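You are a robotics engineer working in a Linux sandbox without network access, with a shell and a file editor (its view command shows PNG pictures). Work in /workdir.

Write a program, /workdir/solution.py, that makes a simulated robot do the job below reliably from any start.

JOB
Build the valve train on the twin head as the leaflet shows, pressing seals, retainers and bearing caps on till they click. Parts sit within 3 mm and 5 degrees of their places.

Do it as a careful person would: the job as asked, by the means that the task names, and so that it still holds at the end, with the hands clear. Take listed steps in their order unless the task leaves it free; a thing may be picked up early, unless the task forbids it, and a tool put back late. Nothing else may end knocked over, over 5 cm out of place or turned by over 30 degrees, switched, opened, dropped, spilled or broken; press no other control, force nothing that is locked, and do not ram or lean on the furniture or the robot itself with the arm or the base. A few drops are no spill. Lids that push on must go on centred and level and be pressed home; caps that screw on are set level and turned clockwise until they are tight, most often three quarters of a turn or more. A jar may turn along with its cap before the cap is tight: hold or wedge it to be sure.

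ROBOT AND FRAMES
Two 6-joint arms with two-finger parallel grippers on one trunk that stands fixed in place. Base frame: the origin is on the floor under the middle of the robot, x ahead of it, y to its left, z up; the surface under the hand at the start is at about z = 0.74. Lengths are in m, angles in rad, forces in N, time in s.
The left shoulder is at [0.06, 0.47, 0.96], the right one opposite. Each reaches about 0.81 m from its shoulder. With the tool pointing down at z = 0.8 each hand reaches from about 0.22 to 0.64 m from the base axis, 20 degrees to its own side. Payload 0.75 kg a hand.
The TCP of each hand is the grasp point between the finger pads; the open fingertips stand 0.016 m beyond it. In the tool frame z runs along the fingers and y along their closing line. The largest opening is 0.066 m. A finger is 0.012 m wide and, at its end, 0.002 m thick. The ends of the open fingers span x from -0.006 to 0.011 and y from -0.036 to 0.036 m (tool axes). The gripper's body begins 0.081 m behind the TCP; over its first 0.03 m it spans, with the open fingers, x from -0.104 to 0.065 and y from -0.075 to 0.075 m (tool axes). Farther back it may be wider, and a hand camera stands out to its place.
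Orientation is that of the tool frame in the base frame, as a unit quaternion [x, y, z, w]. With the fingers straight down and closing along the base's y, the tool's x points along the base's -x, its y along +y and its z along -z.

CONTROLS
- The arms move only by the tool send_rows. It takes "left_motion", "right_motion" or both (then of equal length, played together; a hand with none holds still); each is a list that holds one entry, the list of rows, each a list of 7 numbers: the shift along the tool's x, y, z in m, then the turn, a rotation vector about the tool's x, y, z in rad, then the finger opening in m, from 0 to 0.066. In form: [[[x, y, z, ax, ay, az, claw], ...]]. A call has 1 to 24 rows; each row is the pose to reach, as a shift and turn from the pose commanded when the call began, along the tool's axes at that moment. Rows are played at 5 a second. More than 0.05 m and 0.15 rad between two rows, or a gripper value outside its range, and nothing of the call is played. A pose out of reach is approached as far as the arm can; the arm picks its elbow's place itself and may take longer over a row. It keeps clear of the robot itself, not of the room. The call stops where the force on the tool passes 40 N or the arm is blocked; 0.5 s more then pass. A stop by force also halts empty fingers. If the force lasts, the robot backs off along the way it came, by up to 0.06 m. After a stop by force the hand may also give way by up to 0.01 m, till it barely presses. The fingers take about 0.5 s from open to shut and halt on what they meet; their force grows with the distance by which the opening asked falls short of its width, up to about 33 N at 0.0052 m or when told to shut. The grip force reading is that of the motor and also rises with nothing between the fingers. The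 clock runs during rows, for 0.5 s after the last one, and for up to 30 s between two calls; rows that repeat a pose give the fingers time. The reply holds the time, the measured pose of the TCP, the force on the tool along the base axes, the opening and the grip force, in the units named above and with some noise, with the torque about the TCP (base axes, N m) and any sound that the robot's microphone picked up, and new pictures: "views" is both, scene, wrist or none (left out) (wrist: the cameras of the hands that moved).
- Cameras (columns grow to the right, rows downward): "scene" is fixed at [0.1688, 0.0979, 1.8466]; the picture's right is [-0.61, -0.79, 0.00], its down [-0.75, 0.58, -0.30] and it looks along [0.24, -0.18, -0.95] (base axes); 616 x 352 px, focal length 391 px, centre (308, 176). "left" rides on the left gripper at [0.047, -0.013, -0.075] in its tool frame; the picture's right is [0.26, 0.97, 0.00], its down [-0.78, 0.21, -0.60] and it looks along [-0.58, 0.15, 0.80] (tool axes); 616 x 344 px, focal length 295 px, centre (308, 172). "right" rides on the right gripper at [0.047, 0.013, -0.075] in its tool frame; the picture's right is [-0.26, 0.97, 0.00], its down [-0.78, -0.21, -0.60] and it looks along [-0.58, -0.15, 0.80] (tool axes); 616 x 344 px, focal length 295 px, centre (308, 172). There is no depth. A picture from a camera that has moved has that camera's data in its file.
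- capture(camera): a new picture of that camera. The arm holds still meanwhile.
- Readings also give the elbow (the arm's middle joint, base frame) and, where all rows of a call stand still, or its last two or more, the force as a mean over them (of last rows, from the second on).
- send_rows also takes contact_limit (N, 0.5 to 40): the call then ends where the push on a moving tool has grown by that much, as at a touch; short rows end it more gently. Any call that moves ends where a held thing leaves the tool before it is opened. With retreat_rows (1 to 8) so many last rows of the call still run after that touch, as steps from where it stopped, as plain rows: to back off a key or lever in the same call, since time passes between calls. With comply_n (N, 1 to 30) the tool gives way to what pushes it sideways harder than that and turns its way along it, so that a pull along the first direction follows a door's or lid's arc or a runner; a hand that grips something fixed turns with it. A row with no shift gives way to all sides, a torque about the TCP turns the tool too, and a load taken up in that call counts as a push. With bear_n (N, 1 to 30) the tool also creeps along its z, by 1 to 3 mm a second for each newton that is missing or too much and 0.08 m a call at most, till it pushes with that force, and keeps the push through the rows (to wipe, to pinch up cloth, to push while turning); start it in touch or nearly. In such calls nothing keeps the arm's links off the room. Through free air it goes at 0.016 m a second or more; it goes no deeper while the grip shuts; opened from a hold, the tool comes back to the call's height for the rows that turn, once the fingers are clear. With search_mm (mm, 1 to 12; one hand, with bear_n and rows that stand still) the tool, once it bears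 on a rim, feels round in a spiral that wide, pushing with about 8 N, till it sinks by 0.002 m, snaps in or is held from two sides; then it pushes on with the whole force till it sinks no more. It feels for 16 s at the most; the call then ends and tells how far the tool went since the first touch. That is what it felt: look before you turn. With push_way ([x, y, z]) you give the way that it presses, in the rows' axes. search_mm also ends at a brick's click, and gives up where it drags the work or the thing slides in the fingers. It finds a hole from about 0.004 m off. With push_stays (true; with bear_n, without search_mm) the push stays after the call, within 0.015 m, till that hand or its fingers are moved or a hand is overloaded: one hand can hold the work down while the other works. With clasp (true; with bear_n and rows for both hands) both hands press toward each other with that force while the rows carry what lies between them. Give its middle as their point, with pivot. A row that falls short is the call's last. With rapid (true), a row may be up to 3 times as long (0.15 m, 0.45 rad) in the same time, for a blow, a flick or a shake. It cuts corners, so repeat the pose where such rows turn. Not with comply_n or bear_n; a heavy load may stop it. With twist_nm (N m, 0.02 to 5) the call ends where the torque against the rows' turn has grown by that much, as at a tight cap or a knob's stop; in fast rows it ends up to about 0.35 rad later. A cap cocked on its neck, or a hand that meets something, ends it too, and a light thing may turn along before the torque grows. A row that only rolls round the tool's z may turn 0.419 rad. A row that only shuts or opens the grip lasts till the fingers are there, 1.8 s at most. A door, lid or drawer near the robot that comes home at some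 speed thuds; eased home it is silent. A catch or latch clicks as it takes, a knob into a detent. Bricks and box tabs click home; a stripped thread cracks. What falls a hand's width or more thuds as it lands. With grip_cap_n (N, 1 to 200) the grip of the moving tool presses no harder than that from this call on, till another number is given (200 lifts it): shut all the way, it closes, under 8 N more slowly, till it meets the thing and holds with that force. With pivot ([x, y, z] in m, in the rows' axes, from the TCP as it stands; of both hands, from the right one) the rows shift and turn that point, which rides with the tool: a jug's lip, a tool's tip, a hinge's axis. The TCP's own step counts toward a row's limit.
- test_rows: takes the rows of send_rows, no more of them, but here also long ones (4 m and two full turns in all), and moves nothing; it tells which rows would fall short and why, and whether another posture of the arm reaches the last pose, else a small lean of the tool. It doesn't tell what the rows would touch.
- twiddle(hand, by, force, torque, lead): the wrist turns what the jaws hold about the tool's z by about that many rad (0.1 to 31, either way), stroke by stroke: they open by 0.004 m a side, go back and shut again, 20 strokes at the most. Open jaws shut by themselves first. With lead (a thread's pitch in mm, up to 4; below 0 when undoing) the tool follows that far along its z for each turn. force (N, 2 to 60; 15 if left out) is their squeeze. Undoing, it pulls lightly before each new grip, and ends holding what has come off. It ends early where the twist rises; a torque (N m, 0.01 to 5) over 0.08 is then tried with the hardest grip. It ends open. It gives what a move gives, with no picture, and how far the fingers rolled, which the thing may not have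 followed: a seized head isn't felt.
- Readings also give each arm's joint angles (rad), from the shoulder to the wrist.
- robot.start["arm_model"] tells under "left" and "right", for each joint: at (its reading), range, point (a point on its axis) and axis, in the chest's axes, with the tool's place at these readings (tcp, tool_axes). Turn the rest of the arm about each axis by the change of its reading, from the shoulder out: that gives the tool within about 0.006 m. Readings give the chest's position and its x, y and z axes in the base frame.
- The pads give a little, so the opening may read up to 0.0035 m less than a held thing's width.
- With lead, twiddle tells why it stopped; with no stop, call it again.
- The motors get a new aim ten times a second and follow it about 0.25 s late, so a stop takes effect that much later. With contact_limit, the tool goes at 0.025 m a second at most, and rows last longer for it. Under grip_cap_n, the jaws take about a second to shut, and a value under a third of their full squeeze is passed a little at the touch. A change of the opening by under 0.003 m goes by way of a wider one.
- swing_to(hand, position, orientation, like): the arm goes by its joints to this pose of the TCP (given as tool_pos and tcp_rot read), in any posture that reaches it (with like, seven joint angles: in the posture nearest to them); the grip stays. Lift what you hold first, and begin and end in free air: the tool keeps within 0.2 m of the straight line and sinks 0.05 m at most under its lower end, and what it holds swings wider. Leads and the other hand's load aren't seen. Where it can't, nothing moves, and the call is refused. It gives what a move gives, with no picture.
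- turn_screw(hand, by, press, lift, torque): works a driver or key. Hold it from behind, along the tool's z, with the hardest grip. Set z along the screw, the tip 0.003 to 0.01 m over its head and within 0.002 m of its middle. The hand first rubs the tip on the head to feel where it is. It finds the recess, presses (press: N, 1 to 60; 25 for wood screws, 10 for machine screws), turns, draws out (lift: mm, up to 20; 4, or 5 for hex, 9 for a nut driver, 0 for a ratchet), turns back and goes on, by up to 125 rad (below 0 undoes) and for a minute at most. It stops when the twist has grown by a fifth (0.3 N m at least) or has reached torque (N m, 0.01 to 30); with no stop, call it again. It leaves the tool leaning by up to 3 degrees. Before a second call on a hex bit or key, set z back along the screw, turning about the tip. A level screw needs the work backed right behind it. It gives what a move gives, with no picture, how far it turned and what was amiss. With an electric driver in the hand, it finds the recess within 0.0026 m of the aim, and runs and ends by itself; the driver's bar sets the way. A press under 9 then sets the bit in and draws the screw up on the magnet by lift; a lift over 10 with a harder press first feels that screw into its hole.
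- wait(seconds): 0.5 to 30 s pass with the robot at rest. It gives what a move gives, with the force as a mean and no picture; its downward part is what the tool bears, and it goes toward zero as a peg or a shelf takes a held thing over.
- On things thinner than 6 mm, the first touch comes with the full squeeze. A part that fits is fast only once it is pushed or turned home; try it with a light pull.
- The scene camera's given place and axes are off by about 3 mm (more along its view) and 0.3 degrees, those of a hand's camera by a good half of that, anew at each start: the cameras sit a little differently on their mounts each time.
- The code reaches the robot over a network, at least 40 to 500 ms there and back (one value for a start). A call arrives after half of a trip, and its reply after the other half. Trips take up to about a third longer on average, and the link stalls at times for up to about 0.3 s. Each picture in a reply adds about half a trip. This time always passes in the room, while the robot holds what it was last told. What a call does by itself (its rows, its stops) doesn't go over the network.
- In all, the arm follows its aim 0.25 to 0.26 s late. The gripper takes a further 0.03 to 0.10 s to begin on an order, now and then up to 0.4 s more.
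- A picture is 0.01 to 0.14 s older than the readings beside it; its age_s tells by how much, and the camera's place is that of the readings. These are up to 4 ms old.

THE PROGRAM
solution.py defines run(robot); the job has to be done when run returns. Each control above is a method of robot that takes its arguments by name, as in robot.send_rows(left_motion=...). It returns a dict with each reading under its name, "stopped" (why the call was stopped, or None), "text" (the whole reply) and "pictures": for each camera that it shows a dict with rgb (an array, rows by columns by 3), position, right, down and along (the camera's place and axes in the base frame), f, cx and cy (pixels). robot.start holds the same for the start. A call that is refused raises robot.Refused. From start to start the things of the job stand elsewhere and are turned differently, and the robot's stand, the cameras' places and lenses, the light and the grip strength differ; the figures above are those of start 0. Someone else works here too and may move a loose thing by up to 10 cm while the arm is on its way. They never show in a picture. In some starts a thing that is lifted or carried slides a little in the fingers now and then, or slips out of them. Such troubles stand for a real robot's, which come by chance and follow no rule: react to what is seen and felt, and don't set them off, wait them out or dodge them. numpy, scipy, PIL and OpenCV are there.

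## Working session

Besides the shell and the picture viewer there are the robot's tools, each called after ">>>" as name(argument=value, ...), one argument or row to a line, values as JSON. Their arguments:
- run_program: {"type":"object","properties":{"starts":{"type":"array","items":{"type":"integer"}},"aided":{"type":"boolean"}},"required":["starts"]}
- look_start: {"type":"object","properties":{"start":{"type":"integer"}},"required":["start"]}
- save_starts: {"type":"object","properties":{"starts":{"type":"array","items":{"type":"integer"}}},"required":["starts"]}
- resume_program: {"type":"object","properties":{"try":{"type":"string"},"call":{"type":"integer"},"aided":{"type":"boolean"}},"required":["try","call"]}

Start 0 reads:
time: 0.0
left_tool_pos: [0.3169, 0.1567, 1.0673]
left_tcp_rot: [0.002, 1.0, 0.005, -0.004]
left_wrist_force: [-0.5, 0.3, 0.0]
left_wrist_torque: [-0.01, -0.01, -0.04]
left_finger_gap: 0.066
left_grip_force: 0.0
left_joint angles: [0.885, 0.168, 0.0, 1.333, 0.0, 1.656, 0.881]
left_elbow: [0.129, 0.386, 1.2461]
right_tool_pos: [0.3301, -0.1239, 1.0203]
right_tcp_rot: [-0.002, 1.0, -0.006, -0.005]
right_wrist_force: [-0.1, -0.6, 1.1]
right_wrist_torque: [0.0, -0.01, 0.02]
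right_finger_gap: 0.066
right_grip_force: 0.0
right_joint angles: [0.908, 0.29, 0.0, 1.316, 0.002, 1.553, 0.904]
right_elbow: [0.148, -0.358, 1.2311]
chest position: [-0.0001, 0.0001, 0.96]
chest axes: [[1.0, -0.0002, 0.0], [0.0002, 1.0, 0.0], [0.0, 0.0, 1.0]]
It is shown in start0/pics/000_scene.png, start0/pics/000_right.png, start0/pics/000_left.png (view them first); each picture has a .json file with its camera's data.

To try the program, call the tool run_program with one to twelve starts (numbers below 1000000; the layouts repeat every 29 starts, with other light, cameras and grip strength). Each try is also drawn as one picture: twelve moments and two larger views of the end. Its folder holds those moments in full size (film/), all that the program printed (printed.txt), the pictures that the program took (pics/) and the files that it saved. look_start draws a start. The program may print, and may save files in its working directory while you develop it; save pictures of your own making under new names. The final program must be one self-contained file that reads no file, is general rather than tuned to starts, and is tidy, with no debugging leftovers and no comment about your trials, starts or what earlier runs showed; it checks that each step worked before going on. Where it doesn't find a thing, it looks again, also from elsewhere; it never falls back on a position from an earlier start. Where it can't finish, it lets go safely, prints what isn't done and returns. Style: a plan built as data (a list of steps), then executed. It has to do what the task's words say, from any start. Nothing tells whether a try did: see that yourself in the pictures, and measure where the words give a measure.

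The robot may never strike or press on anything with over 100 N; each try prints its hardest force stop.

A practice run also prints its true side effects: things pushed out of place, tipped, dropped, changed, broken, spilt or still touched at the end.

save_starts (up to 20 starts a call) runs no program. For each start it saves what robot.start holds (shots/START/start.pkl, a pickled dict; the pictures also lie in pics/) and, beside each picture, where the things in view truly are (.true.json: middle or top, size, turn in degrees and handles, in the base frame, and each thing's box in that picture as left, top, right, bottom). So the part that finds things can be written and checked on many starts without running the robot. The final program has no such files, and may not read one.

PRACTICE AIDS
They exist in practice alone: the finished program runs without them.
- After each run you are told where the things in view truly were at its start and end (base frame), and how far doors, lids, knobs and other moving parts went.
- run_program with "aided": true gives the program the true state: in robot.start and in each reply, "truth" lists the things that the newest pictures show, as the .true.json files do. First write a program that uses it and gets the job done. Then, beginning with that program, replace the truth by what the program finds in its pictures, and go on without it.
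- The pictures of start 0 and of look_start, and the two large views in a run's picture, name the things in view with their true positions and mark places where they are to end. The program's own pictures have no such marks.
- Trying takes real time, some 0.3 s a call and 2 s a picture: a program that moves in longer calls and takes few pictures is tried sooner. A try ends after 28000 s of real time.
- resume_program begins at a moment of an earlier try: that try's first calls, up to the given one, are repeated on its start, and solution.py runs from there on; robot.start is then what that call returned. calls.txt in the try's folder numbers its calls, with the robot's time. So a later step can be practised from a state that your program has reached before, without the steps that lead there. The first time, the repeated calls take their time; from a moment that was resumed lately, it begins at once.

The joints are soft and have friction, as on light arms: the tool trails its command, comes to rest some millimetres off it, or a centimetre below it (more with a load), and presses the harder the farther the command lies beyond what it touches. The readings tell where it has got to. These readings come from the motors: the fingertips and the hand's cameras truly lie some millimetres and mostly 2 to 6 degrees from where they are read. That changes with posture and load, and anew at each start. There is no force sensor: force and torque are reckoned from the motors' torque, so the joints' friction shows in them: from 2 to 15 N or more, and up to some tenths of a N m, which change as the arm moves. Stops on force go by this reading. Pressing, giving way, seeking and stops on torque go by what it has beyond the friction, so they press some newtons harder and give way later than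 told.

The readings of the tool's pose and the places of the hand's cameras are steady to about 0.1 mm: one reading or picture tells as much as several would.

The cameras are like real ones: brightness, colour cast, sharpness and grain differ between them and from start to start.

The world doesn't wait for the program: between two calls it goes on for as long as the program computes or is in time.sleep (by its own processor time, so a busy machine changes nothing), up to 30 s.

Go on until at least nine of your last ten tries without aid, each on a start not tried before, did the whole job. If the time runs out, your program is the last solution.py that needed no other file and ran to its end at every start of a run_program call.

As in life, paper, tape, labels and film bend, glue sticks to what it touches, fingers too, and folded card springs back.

```bash
cd /workdir; ls -laR . | head -100; nproc; free -g; python3 -c "import sys, numpy, scipy, cv2, PIL; print(sys.version, numpy.__version__, scipy.__version__, cv2.__version__, PIL.__version__)"; pip list 2>/dev/null
```

```text
.:
total 16
drwxr-xr-x  4 agent agent 4096 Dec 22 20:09 .
drwxr-xr-x 22 root  root  4096 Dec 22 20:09 ..
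drwxr-xr-x  2 agent agent 4096 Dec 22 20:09 pics
drwxr-xr-x  3 agent agent 4096 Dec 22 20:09 start0

./pics:
total 8
drwxr-xr-x 2 agent agent 4096 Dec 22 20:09 .
drwxr-xr-x 4 agent agent 4096 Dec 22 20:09 ..

./start0:
total 12
drwxr-xr-x 3 agent agent 4096 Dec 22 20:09 .
drwxr-xr-x 4 agent agent 4096 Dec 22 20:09 ..
drwxr-xr-x 2 agent agent 4096 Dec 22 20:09 pics

./start0/pics:
total 936
drwxr-xr-x 2 agent agent   4096 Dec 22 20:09 .
drwxr-xr-x 3 agent agent   4096 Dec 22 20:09 ..
-rw-r--r-- 1 agent agent    198 Jan  1  1970 000_left.json
-rw-r--r-- 1 agent agent 342597 Jan  1  1970 000_left.png
-rw-r--r-- 1 agent agent    200 Jan  1  1970 000_right.json
-rw-r--r-- 1 agent agent 285502 Jan  1  1970 000_right.png
-rw-r--r-- 1 agent agent    199 Jan  1  1970 000_scene.json
-rw-r--r-- 1 agent agent 306254 Jan  1  1970 000_scene.png
2
               total        used        free      shared  buff/cache   available
Mem:               3           0           3           0           0           3
Swap:              0           0           0
3.13.15 (main, Aug  5 2026, 12:25:43) [GCC 15.3.0] 2.3.5 1.16.1 4.12.0 12.3.0
```

View /workdir/start0/pics/000_scene.png

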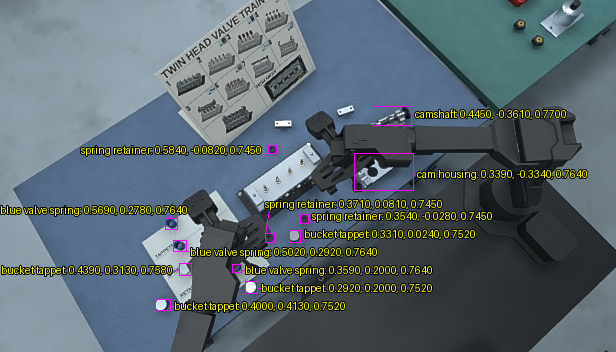

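View /workdir/start0/pics/000_right.png

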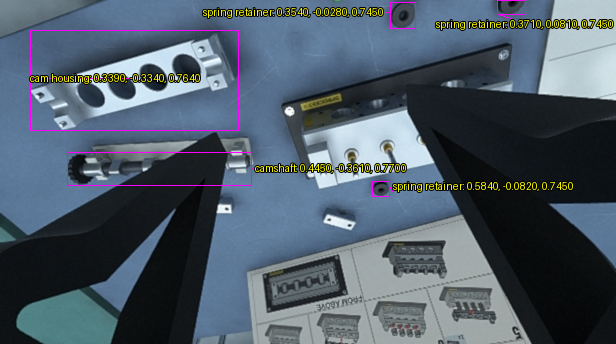

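View /workdir/start0/pics/000_left.png

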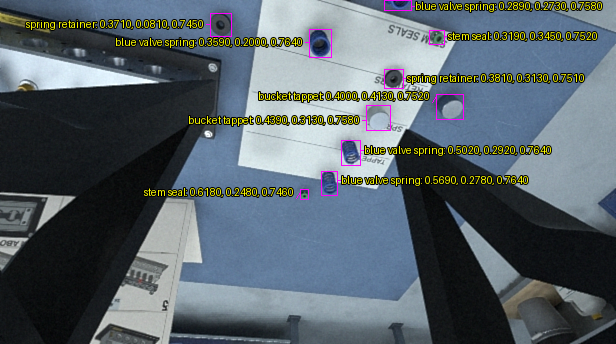

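>>> save_starts(
  starts=[0,1,2,3,4,5,6,7,8,9],
)

```text
shots/0: start.pkl, pics/000_scene.true.json, pics/000_right.true.json, pics/000_left.true.json
shots/1: start.pkl, pics/000_scene.true.json, pics/000_right.true.json, pics/000_left.true.json
shots/2: start.pkl, pics/000_scene.true.json, pics/000_right.true.json, pics/000_left.true.json
shots/3: start.pkl, pics/000_scene.true.json, pics/000_right.true.json, pics/000_left.true.json
shots/4: start.pkl, pics/000_scene.true.json, pics/000_right.true.json, pics/000_left.true.json
shots/5: start.pkl, pics/000_scene.true.json, pics/000_right.true.json, pics/000_left.true.json
shots/6: start.pkl, pics/000_scene.true.json, pics/000_right.true.json, pics/000_left.true.json
shots/7: start.pkl, pics/000_scene.true.json, pics/000_right.true.json, pics/000_left.true.json
shots/8: start.pkl, pics/000_scene.true.json, pics/000_right.true.json, pics/000_left.true.json
shots/9: start.pkl, pics/000_scene.true.json, pics/000_right.true.json, pics/000_left.true.json
```

```bash
cd /workdir; cat start0/pics/*.json; ls -R shots | head -40
```

```text
{"position": [0.2706, 0.1435, 1.1426], "right": [-0.2536, 0.9673, 0.0124], "down": [0.7816, 0.1973, 0.5918], "along": [0.5699, 0.1598, -0.8061], "f": 295.4, "cx": 308.0, "cy": 172.0, "age_s": 0.038}{"position": [0.2842, -0.1107, 1.0967], "right": [0.2527, 0.9675, -0.0156], "down": [0.7828, -0.1949, 0.591], "along": [0.5687, -0.1614, -0.8065], "f": 295.4, "cx": 308.0, "cy": 172.0, "age_s": 0.024}{"position": [0.1688, 0.0979, 1.8466], "right": [-0.6111, -0.7915, 0.0], "down": [-0.7545, 0.5825, -0.3024], "along": [0.2394, -0.1848, -0.9532], "f": 390.9, "cx": 308.0, "cy": 176.0, "age_s": 0.104}shots:
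0
1
2
3
4
5
6
7
8
9

shots/0:
pics
start.pkl

shots/0/pics:
000_left.json
000_left.png
000_left.true.json
000_right.json
000_right.png
000_right.true.json
000_scene.json
000_scene.png
000_scene.true.json

shots/1:
pics
start.pkl

shots/1/pics:
000_left.json
000_left.png
000_left.true.json
000_right.json
000_right.png
000_right.true.json
000_scene.json
000_scene.png
```

```bash
cd /workdir; cat shots/0/pics/000_scene.true.json; echo; cat shots/0/pics/000_right.true.json; echo; python3 -c "
import pickle
s=pickle.load(open('shots/0/start.pkl','rb'))
for k,v in s.items():
    if k=='pictures':
        for c,p in v.items(): print(c,{a:(b if a!='rgb' else b.shape) for a,b in p.items()})
    else: print(k,v)
"
```

```text
{"time_s": 0.0, "things": [{"name": "blue valve spring", "centre": [0.502, 0.292, 0.764], "size": [0.024, 0.024, 0.036], "yaw": 38.0, "tilt": 0, "foot_top_z": [0.746, 0.782], "box": [173, 240, 186, 251]}, {"name": "bucket tappet", "centre": [0.292, 0.2, 0.752], "size": [0.03, 0.03, 0.024], "yaw": 151.0, "tilt": 0, "foot_top_z": [0.74, 0.764], "box": [245, 281, 257, 293]}, {"name": "blue valve spring", "centre": [0.289, 0.273, 0.758], "size": [0.024, 0.024, 0.036], "yaw": 108.0, "tilt": 0, "foot_top_z": [0.74, 0.776]}, {"name": "bucket tappet", "centre": [0.331, 0.024, 0.752], "size": [0.03, 0.03, 0.024], "yaw": -180.0, "tilt": 0, "foot_top_z": [0.74, 0.764], "box": [289, 230, 300, 242]}, {"name": "blue valve spring", "centre": [0.569, 0.278, 0.764], "size": [0.024, 0.024, 0.036], "yaw": 83.0, "tilt": 0, "foot_top_z": [0.746, 0.782], "box": [165, 218, 177, 229]}, {"name": "bucket tappet", "centre": [0.4, 0.413, 0.752], "size": [0.03, 0.03, 0.024], "yaw": -102.0, "tilt": 0, "foot_top_z": [0.74, 0.764], "box": [155, 299, 170, 310]}, {"name": "blue valve spring",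 "centre": [0.359, 0.2, 0.764], "size": [0.024, 0.024, 0.036], "yaw": -88.0, "tilt": 0, "foot_top_z": [0.746, 0.782], "box": [232, 264, 241, 272]}, {"name": "bucket tappet", "centre": [0.439, 0.313, 0.758], "size": [0.03, 0.03, 0.024], "yaw": -170.0, "tilt": 0, "foot_top_z": [0.746, 0.77], "box": [179, 263, 191, 275]}, {"name": "cam housing", "centre": [0.339, -0.334, 0.764], "size": [0.222, 0.052, 0.048], "yaw": -91.0, "tilt": 0, "foot_top_z": [0.74, 0.788], "box": [354, 153, 413, 190]}, {"name": "camshaft", "centre": [0.445, -0.361, 0.77], "size": [0.234, 0.042, 0.042], "yaw": -102.0, "tilt": 4, "foot_top_z": [0.748, 0.792], "box": [373, 106, 411, 125]}, {"name": "stem seal", "centre": [0.319, 0.345, 0.752], "size": [0.014, 0.014, 0.013], "yaw": -105.0, "tilt": 0, "foot_top_z": [0.746, 0.759]}, {"name": "spring retainer", "centre": [0.371, 0.081, 0.745], "size": [0.024, 0.024, 0.011], "yaw": -160.0, "tilt": 0, "foot_top_z": [0.74, 0.751], "box": [265, 233, 274, 242]}, {"name": "stem seal", "centre": [0.618, 0.248, 0.746], "size": [0.014, 0.014, 0.013], "yaw": 96.0, "tilt": 0, "foot_top_z": [0.74, 0.753]}, {"name": "spring retainer", "centre": [0.584, -0.082, 0.745], "size": [0.024, 0.024, 0.011], "yaw": 162.0, "tilt": 0, "foot_top_z": [0.74, 0.751], "box": [268, 145, 276, 153]}, {"name": "spring retainer", "centre": [0.381, 0.313, 0.751], "size": [0.024, 0.024, 0.011], "yaw": -76.0, "tilt": 0, "foot_top_z": [0.746, 0.757]}, {"name": "spring retainer", "centre": [0.354, -0.028, 0.745], "size": [0.024, 0.024, 0.011], "yaw": 148.0, "tilt": 0, "foot_top_z": [0.74, 0.751], "box": [300, 214, 308, 223]}]}
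{"time_s": 0.0, "things": [{"name": "blue valve spring", "centre": [0.502, 0.292, 0.764], "size": [0.024, 0.024, 0.036], "yaw": 38.0, "tilt": 0, "foot_top_z": [0.746, 0.782]}, {"name": "bucket tappet", "centre": [0.292, 0.2, 0.752], "size": [0.03, 0.03, 0.024], "yaw": 151.0, "tilt": 0, "foot_top_z": [0.74, 0.764]}, {"name": "blue valve spring", "centre": [0.289, 0.273, 0.758], "size": [0.024, 0.024, 0.036], "yaw": 108.0, "tilt": 0, "foot_top_z": [0.74, 0.776]}, {"name": "bucket tappet", "centre": [0.331, 0.024, 0.752], "size": [0.03, 0.03, 0.024], "yaw": -180.0, "tilt": 0, "foot_top_z": [0.74, 0.764]}, {"name": "blue valve spring", "centre": [0.569, 0.278, 0.764], "size": [0.024, 0.024, 0.036], "yaw": 83.0, "tilt": 0, "foot_top_z": [0.746, 0.782]}, {"name": "bucket tappet", "centre": [0.4, 0.413, 0.752], "size": [0.03, 0.03, 0.024], "yaw": -102.0, "tilt": 0, "foot_top_z": [0.74, 0.764]}, {"name": "blue valve spring", "centre": [0.359, 0.2, 0.764], "size": [0.024, 0.024, 0.036], "yaw": -88.0, "tilt": 0, "foot_top_z": [0.746, 0.782]}, {"name": "bucket tappet", "centre": [0.439, 0.313, 0.758], "size": [0.03, 0.03, 0.024], "yaw": -170.0, "tilt": 0, "foot_top_z": [0.746, 0.77]}, {"name": "cam housing", "centre": [0.339, -0.334, 0.764], "size": [0.222, 0.052, 0.048], "yaw": -91.0, "tilt": 0, "foot_top_z": [0.74, 0.788], "box": [30, 30, 238, 130]}, {"name": "camshaft", "centre": [0.445, -0.361, 0.77], "size": [0.234, 0.042, 0.042], "yaw": -102.0, "tilt": 4, "foot_top_z": [0.748, 0.792], "box": [67, 152, 251, 185]}, {"name": "stem seal", "centre": [0.319, 0.345, 0.752], "size": [0.014, 0.014, 0.013], "yaw": -105.0, "tilt": 0, "foot_top_z": [0.746, 0.759]}, {"name": "spring retainer", "centre": [0.371, 0.081, 0.745], "size": [0.024, 0.024, 0.011], "yaw": -160.0, "tilt": 0, "foot_top_z":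 [0.74, 0.751], "box": [497, 0, 525, 14]}, {"name": "stem seal", "centre": [0.618, 0.248, 0.746], "size": [0.014, 0.014, 0.013], "yaw": 96.0, "tilt": 0, "foot_top_z": [0.74, 0.753]}, {"name": "spring retainer", "centre": [0.584, -0.082, 0.745], "size": [0.024, 0.024, 0.011], "yaw": 162.0, "tilt": 0, "foot_top_z": [0.74, 0.751], "box": [372, 181, 389, 196]}, {"name": "spring retainer", "centre": [0.381, 0.313, 0.751], "size": [0.024, 0.024, 0.011], "yaw": -76.0, "tilt": 0, "foot_top_z": [0.746, 0.757]}, {"name": "spring retainer", "centre": [0.354, -0.028, 0.745], "size": [0.024, 0.024, 0.011], "yaw": 148.0, "tilt": 0, "foot_top_z": [0.74, 0.751], "box": [390, 2, 415, 28]}]}
stopped None
text time: 0.0
left_tool_pos: [0.3169, 0.1567, 1.0673]
left_tcp_rot: [0.002, 1.0, 0.005, -0.004]
left_wrist_force: [-0.5, 0.3, 0.0]
left_wrist_torque: [-0.01, -0.01, -0.04]
left_finger_gap: 0.066
left_grip_force: 0.0
left_joint angles: [0.885, 0.168, 0.0, 1.333, 0.0, 1.656, 0.881]
left_elbow: [0.129, 0.386, 1.2461]
right_tool_pos: [0.3301, -0.1239, 1.0203]
right_tcp_rot: [-0.002, 1.0, -0.006, -0.005]
right_wrist_force: [-0.1, -0.6, 1.1]
right_wrist_torque: [0.0, -0.01, 0.02]
right_finger_gap: 0.066
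right_grip_force: 0.0
right_joint angles: [0.908, 0.29, 0.0, 1.316, 0.002, 1.553, 0.904]
right_elbow: [0.148, -0.358, 1.2311]
chest position: [-0.0001, 0.0001, 0.96]
chest axes: [[1.0, -0.0002, 0.0], [0.0002, 1.0, 0.0], [0.0, 0.0, 1.0]]
time 0.0
left_tool_pos [0.3169, 0.1567, 1.0673]
left_tcp_rot [0.002, 1.0, 0.005, -0.004]
left_wrist_force [-0.5, 0.3, 0.0]
left_wrist_torque [-0.01, -0.01, -0.04]
left_finger_gap 0.066
left_grip_force 0.0
left_joint angles [0.885, 0.168, 0.0, 1.333, 0.0, 1.656, 0.881]
left_elbow [0.129, 0.386, 1.2461]
right_tool_pos [0.3301, -0.1239, 1.0203]
right_tcp_rot [-0.002, 1.0, -0.006, -0.005]
right_wrist_force [-0.1, -0.6, 1.1]
right_wrist_torque [0.0, -0.01, 0.02]
right_finger_gap 0.066
right_grip_force 0.0
right_joint angles [0.908, 0.29, 0.0, 1.316, 0.002, 1.553, 0.904]
right_elbow [0.148, -0.358, 1.2311]
chest position [-0.0001, 0.0001, 0.96]
chest axes [[1.0, -0.0002, 0.0], [0.0002, 1.0, 0.0], [0.0, 0.0, 1.0]]
scene {'position': array([0.1688, 0.0979, 1.8466]), 'right': array([-0.6111, -0.7915,  0.    ]), 'down': array([-0.7545,  0.5825, -0.3024]), 'along': array([ 0.2394, -0.1848, -0.9532]), 'f': 390.9, 'cx': 308.0, 'cy': 176.0, 'age_s': 0.104, 'rgb': (352, 616, 3)}
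right {'position': array([ 0.2842, -0.1107,  1.0967]), 'right': array([ 0.2527,  0.9675, -0.0156]), 'down': array([ 0.7828, -0.1949,  0.591 ]), 'along': array([ 0.5687, -0.1614, -0.8065]), 'f': 295.4, 'cx': 308.0, 'cy': 172.0, 'age_s': 0.024, 'rgb': (344, 616, 3)}
left {'position': array([0.2706, 0.1435, 1.1426]), 'right': array([-0.2536,  0.9673,  0.0124]), 'down': array([0.7816, 0.1973, 0.5918]), 'along': array([ 0.5699,  0.1598, -0.8061]), 'f': 295.4, 'cx': 308.0, 'cy': 172.0, 'age_s': 0.038, 'rgb': (344, 616, 3)}
arm_model {'left': {'at': [0.88401, 0.16755, 0.0, 1.33308, 0.0007, 1.65597, 0.88052], 'range': [[-3.05433, 3.05433], [-1.81514, 1.22173], [0.0, 0.0], [0.03491, 3.10669], [-3.05433, 3.05433], [-1.8326, 2.19911], [-3.05433, 3.05433]], 'point': [[0.06, 0.47, -0.0481], [0.06, 0.47, 0.0], [0.06, 0.47, 0.0], [0.1289, 0.3859, 0.2859], [0.2554, 0.2316, 0.2999], [0.3187, 0.1545, 0.3069], [0.3176, 0.1557, 0.2022]], 'axis': [[0.0, 0.0, -1.0], [0.7733, 0.634, 0.0], [0.0, 0.0, 0.0], [0.7733, 0.634, 0.0], [-0.6324, 0.7714, -0.07], [0.7734, 0.634, -0.0007], [0.0101, -0.0112, 0.9999]], 'slides': [False, False, False, False, False, False, False], 'tcp': [0.3167, 0.1567, 0.1072], 'tool_axes': [[-1.0, 0.0028, 0.0094], [0.0029, 0.9999, 0.0112], [-0.0093, 0.0112, -0.9999]]}, 'right': {'at': [0.90792, 0.2892, 0.0, 1.3165, 0.00122, 1.55317, 0.90373], 'range': [[-3.05433, 3.05433], [-1.81514, 1.22173], [0.0, 0.0], [0.03491, 3.10669], [-3.05433, 3.05433], [-1.8326, 2.19911], [-3.05433, 3.05433]], 'point': [[0.06, -0.47, -0.048], [0.06, -0.47, 0.0], [0.06, -0.47, 0.0], [0.1478, -0.3576, 0.2706], [0.2708, -0.2, 0.2636], [0.3323, -0.1213, 0.2601], [0.3311, -0.1226, 0.1554]], 'axis': [[0.0, 0.0, 1.0], [-0.7882, 0.6155, 0.0], [0.0, 0.0, 0.0], [-0.7882, 0.6155, 0.0], [0.6151, 0.7877, -0.0348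], [-0.7881, 0.6155, 0.0012], [-0.0115, -0.0128, -0.9999]], 'slides': [False, False, False, False, False, False, False], 'tcp': [0.3301, -0.1238, 0.0604], 'tool_axes': [[-0.9999, -0.0033, 0.0108], [-0.0034, 0.9999, -0.0128], [-0.0107, -0.0128, -0.9999]]}}
```

```bash
cd /workdir; mkdir -p v; python3 -c "
import cv2,numpy as np
ims=[cv2.imread(f'shots/{i}/pics/000_scene.png') for i in range(10)]
print([i.shape for i in ims])
rows=[np.hstack(ims[i:i+2]) for i in range(0,6,2)]
cv2.imwrite('v/a.png',np.vstack(rows))
im=cv2.resize(ims[0],None,fx=3,fy=3,interpolation=cv2.INTER_CUBIC);cv2.imwrite('v/b.png',im)
"
```

```text
[(352, 616, 3), (352, 616, 3), (352, 616, 3), (352, 616, 3), (352, 616, 3), (352, 616, 3), (352, 616, 3), (352, 616, 3), (352, 616, 3), (352, 616, 3)]
```

View /workdir/v/a.png

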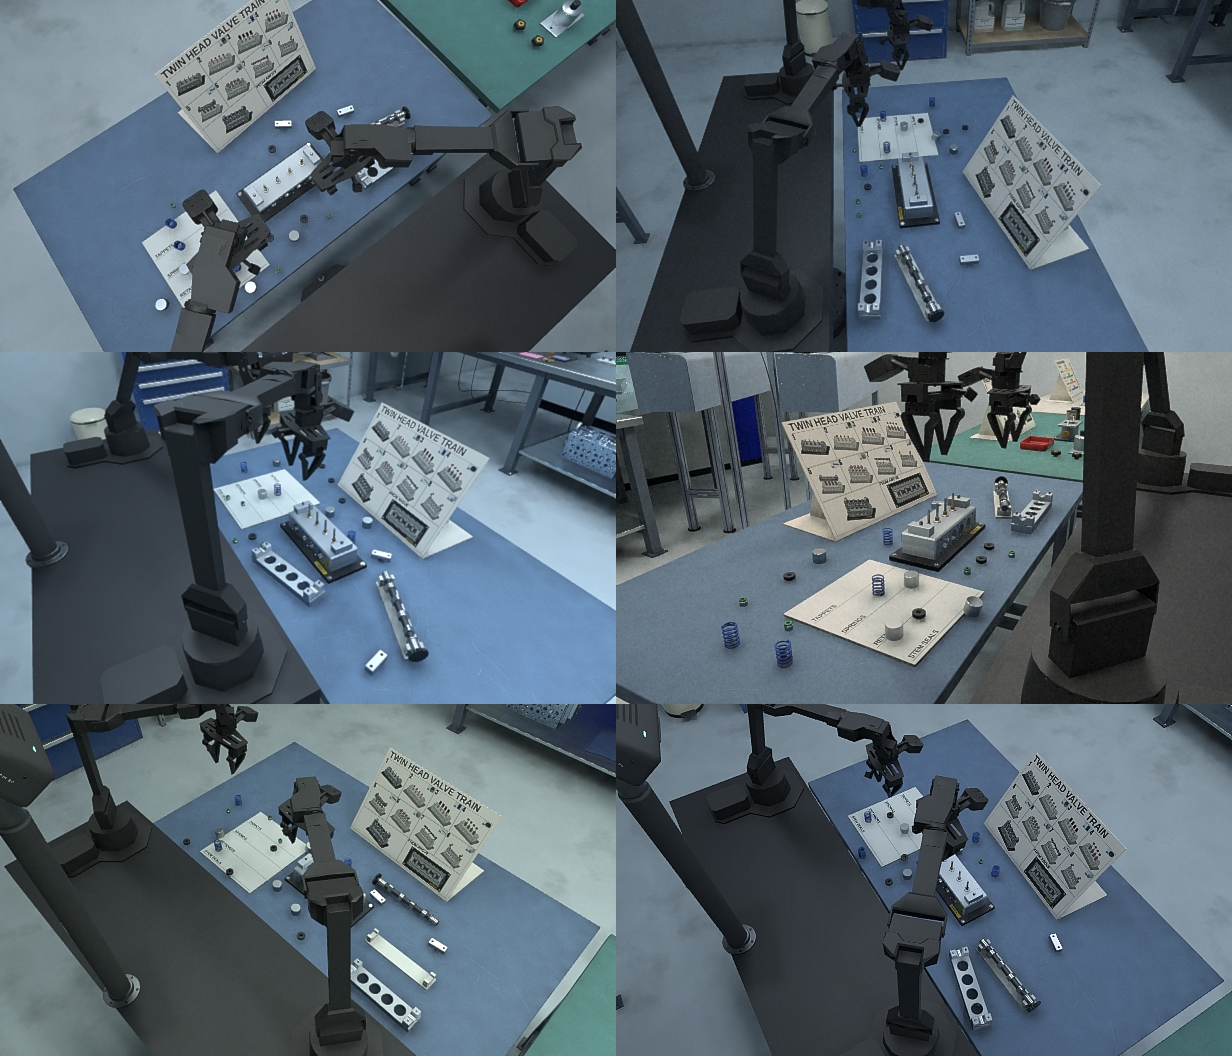

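View /workdir/v/b.png

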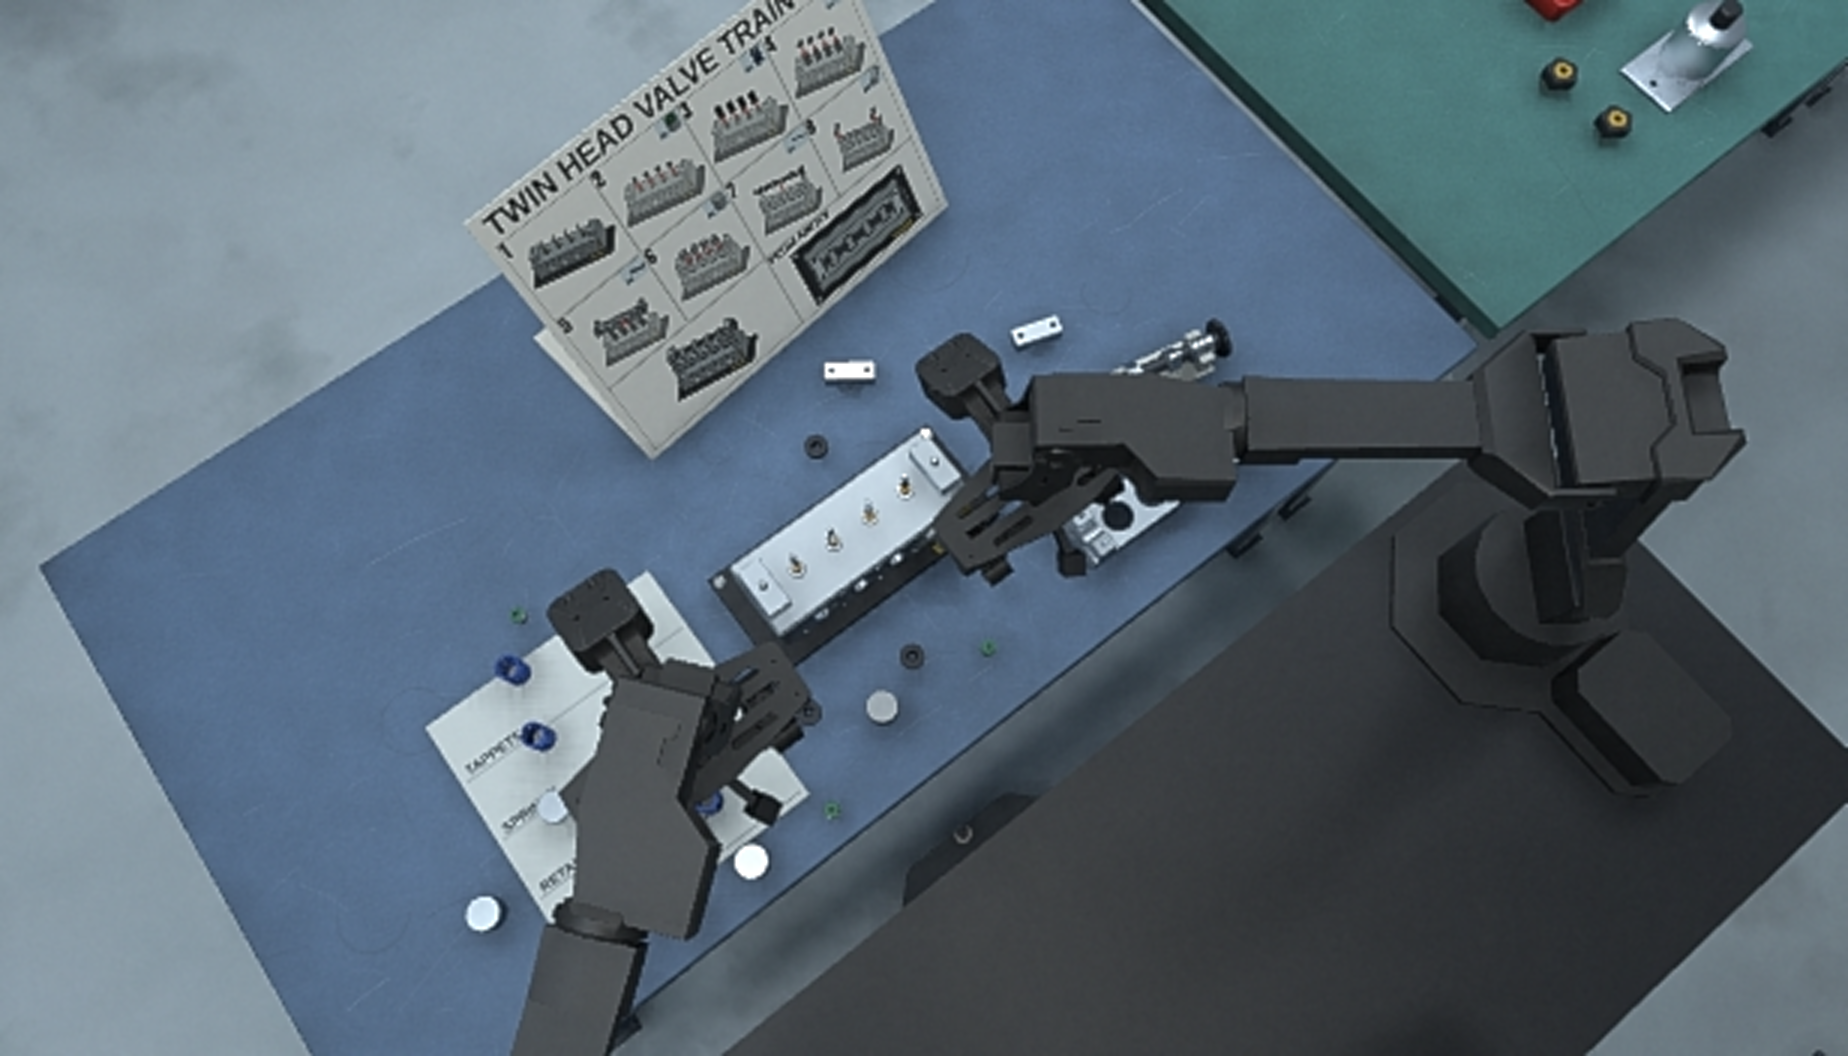

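>>> save_starts(
  starts=[10,11,12,13,14,15,16,17,18,19,20,21,22,23,24,25,26,27,28],
)

```text
shots/10: start.pkl, pics/000_scene.true.json, pics/000_right.true.json, pics/000_left.true.json
shots/11: start.pkl, pics/000_scene.true.json, pics/000_right.true.json, pics/000_left.true.json
shots/12: start.pkl, pics/000_scene.true.json, pics/000_right.true.json, pics/000_left.true.json
shots/13: start.pkl, pics/000_scene.true.json, pics/000_right.true.json, pics/000_left.true.json
shots/14: start.pkl, pics/000_scene.true.json, pics/000_right.true.json, pics/000_left.true.json
shots/15: start.pkl, pics/000_scene.true.json, pics/000_right.true.json, pics/000_left.true.json
shots/16: start.pkl, pics/000_scene.true.json, pics/000_right.true.json, pics/000_left.true.json
shots/17: start.pkl, pics/000_scene.true.json, pics/000_right.true.json, pics/000_left.true.json
shots/18: start.pkl, pics/000_scene.true.json, pics/000_right.true.json, pics/000_left.true.json
shots/19: start.pkl, pics/000_scene.true.json, pics/000_right.true.json, pics/000_left.true.json
shots/20: start.pkl, pics/000_scene.true.json, pics/000_right.true.json, pics/000_left.true.json
shots/21: start.pkl, pics/000_scene.true.json, pics/000_right.true.json, pics/000_left.true.json
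shots/22: start.pkl, pics/000_scene.true.json, pics/000_right.true.json, pics/000_left.true.json
shots/23: start.pkl, pics/000_scene.true.json, pics/000_right.true.json, pics/000_left.true.json
shots/24: start.pkl, pics/000_scene.true.json, pics/000_right.true.json, pics/000_left.true.json
shots/25: start.pkl, pics/000_scene.true.json, pics/000_right.true.json, pics/000_left.true.json
shots/26: start.pkl, pics/000_scene.true.json, pics/000_right.true.json, pics/000_left.true.json
shots/27: start.pkl, pics/000_scene.true.json, pics/000_right.true.json, pics/000_left.true.json
shots/28: start.pkl, pics/000_scene.true.json, pics/000_right.true.json, pics/000_left.true.json
```

>>> look_start(
  start=3,
)

```text
time: 0.0
left_tool_pos: [0.3583, 0.2151, 1.0347]
left_tcp_rot: [0.001, 1.0, 0.005, -0.006]
left_wrist_force: [0.4, -0.1, 0.3]
left_wrist_torque: [0.02, 0.02, 0.01]
left_finger_gap: 0.0661
left_grip_force: 0.1
left_joint angles: [0.709, 0.122, 0.0, 1.503, 0.0, 1.532, 0.705]
left_elbow: [0.1331, 0.4081, 1.2499]
right_tool_pos: [0.3406, -0.0885, 0.996]
right_tcp_rot: [-0.003, 1.0, -0.006, -0.005]
right_wrist_force: [-0.4, -0.4, 0.2]
right_wrist_torque: [0.03, 0.01, 0.03]
right_finger_gap: 0.0661
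right_grip_force: 0.1
right_joint angles: [0.935, 0.422, 0.0, 1.194, 0.002, 1.543, 0.93]
right_elbow: [0.165, -0.3271, 1.2089]
chest position: [0.0004, -0.0002, 0.9598]
chest axes: [[1.0, 0.0, 0.0], [0.0, 1.0, 0.0], [0.0, 0.0, 1.0]]
pictures: runs/003_start3/pics/000_scene.png, runs/003_start3/pics/000_right.png, runs/003_start3/pics/000_left.png
```

```bash
cd /workdir; ls; ls -R runs | head; python3 -c "
import cv2,numpy as np
ims=[cv2.resize(cv2.imread(f'runs/003_start3/pics/000_{c}.png'),None,fx=2,fy=2,interpolation=cv2.INTER_CUBIC) for c in ['scene','right','left']]
cv2.imwrite('v/a.png',np.vstack(ims))
"
```

```text
pics
runs
shots
start0
v
runs:
003_start3

runs/003_start3:
pics

runs/003_start3/pics:
000_left.json
000_left.png
000_right.json
```

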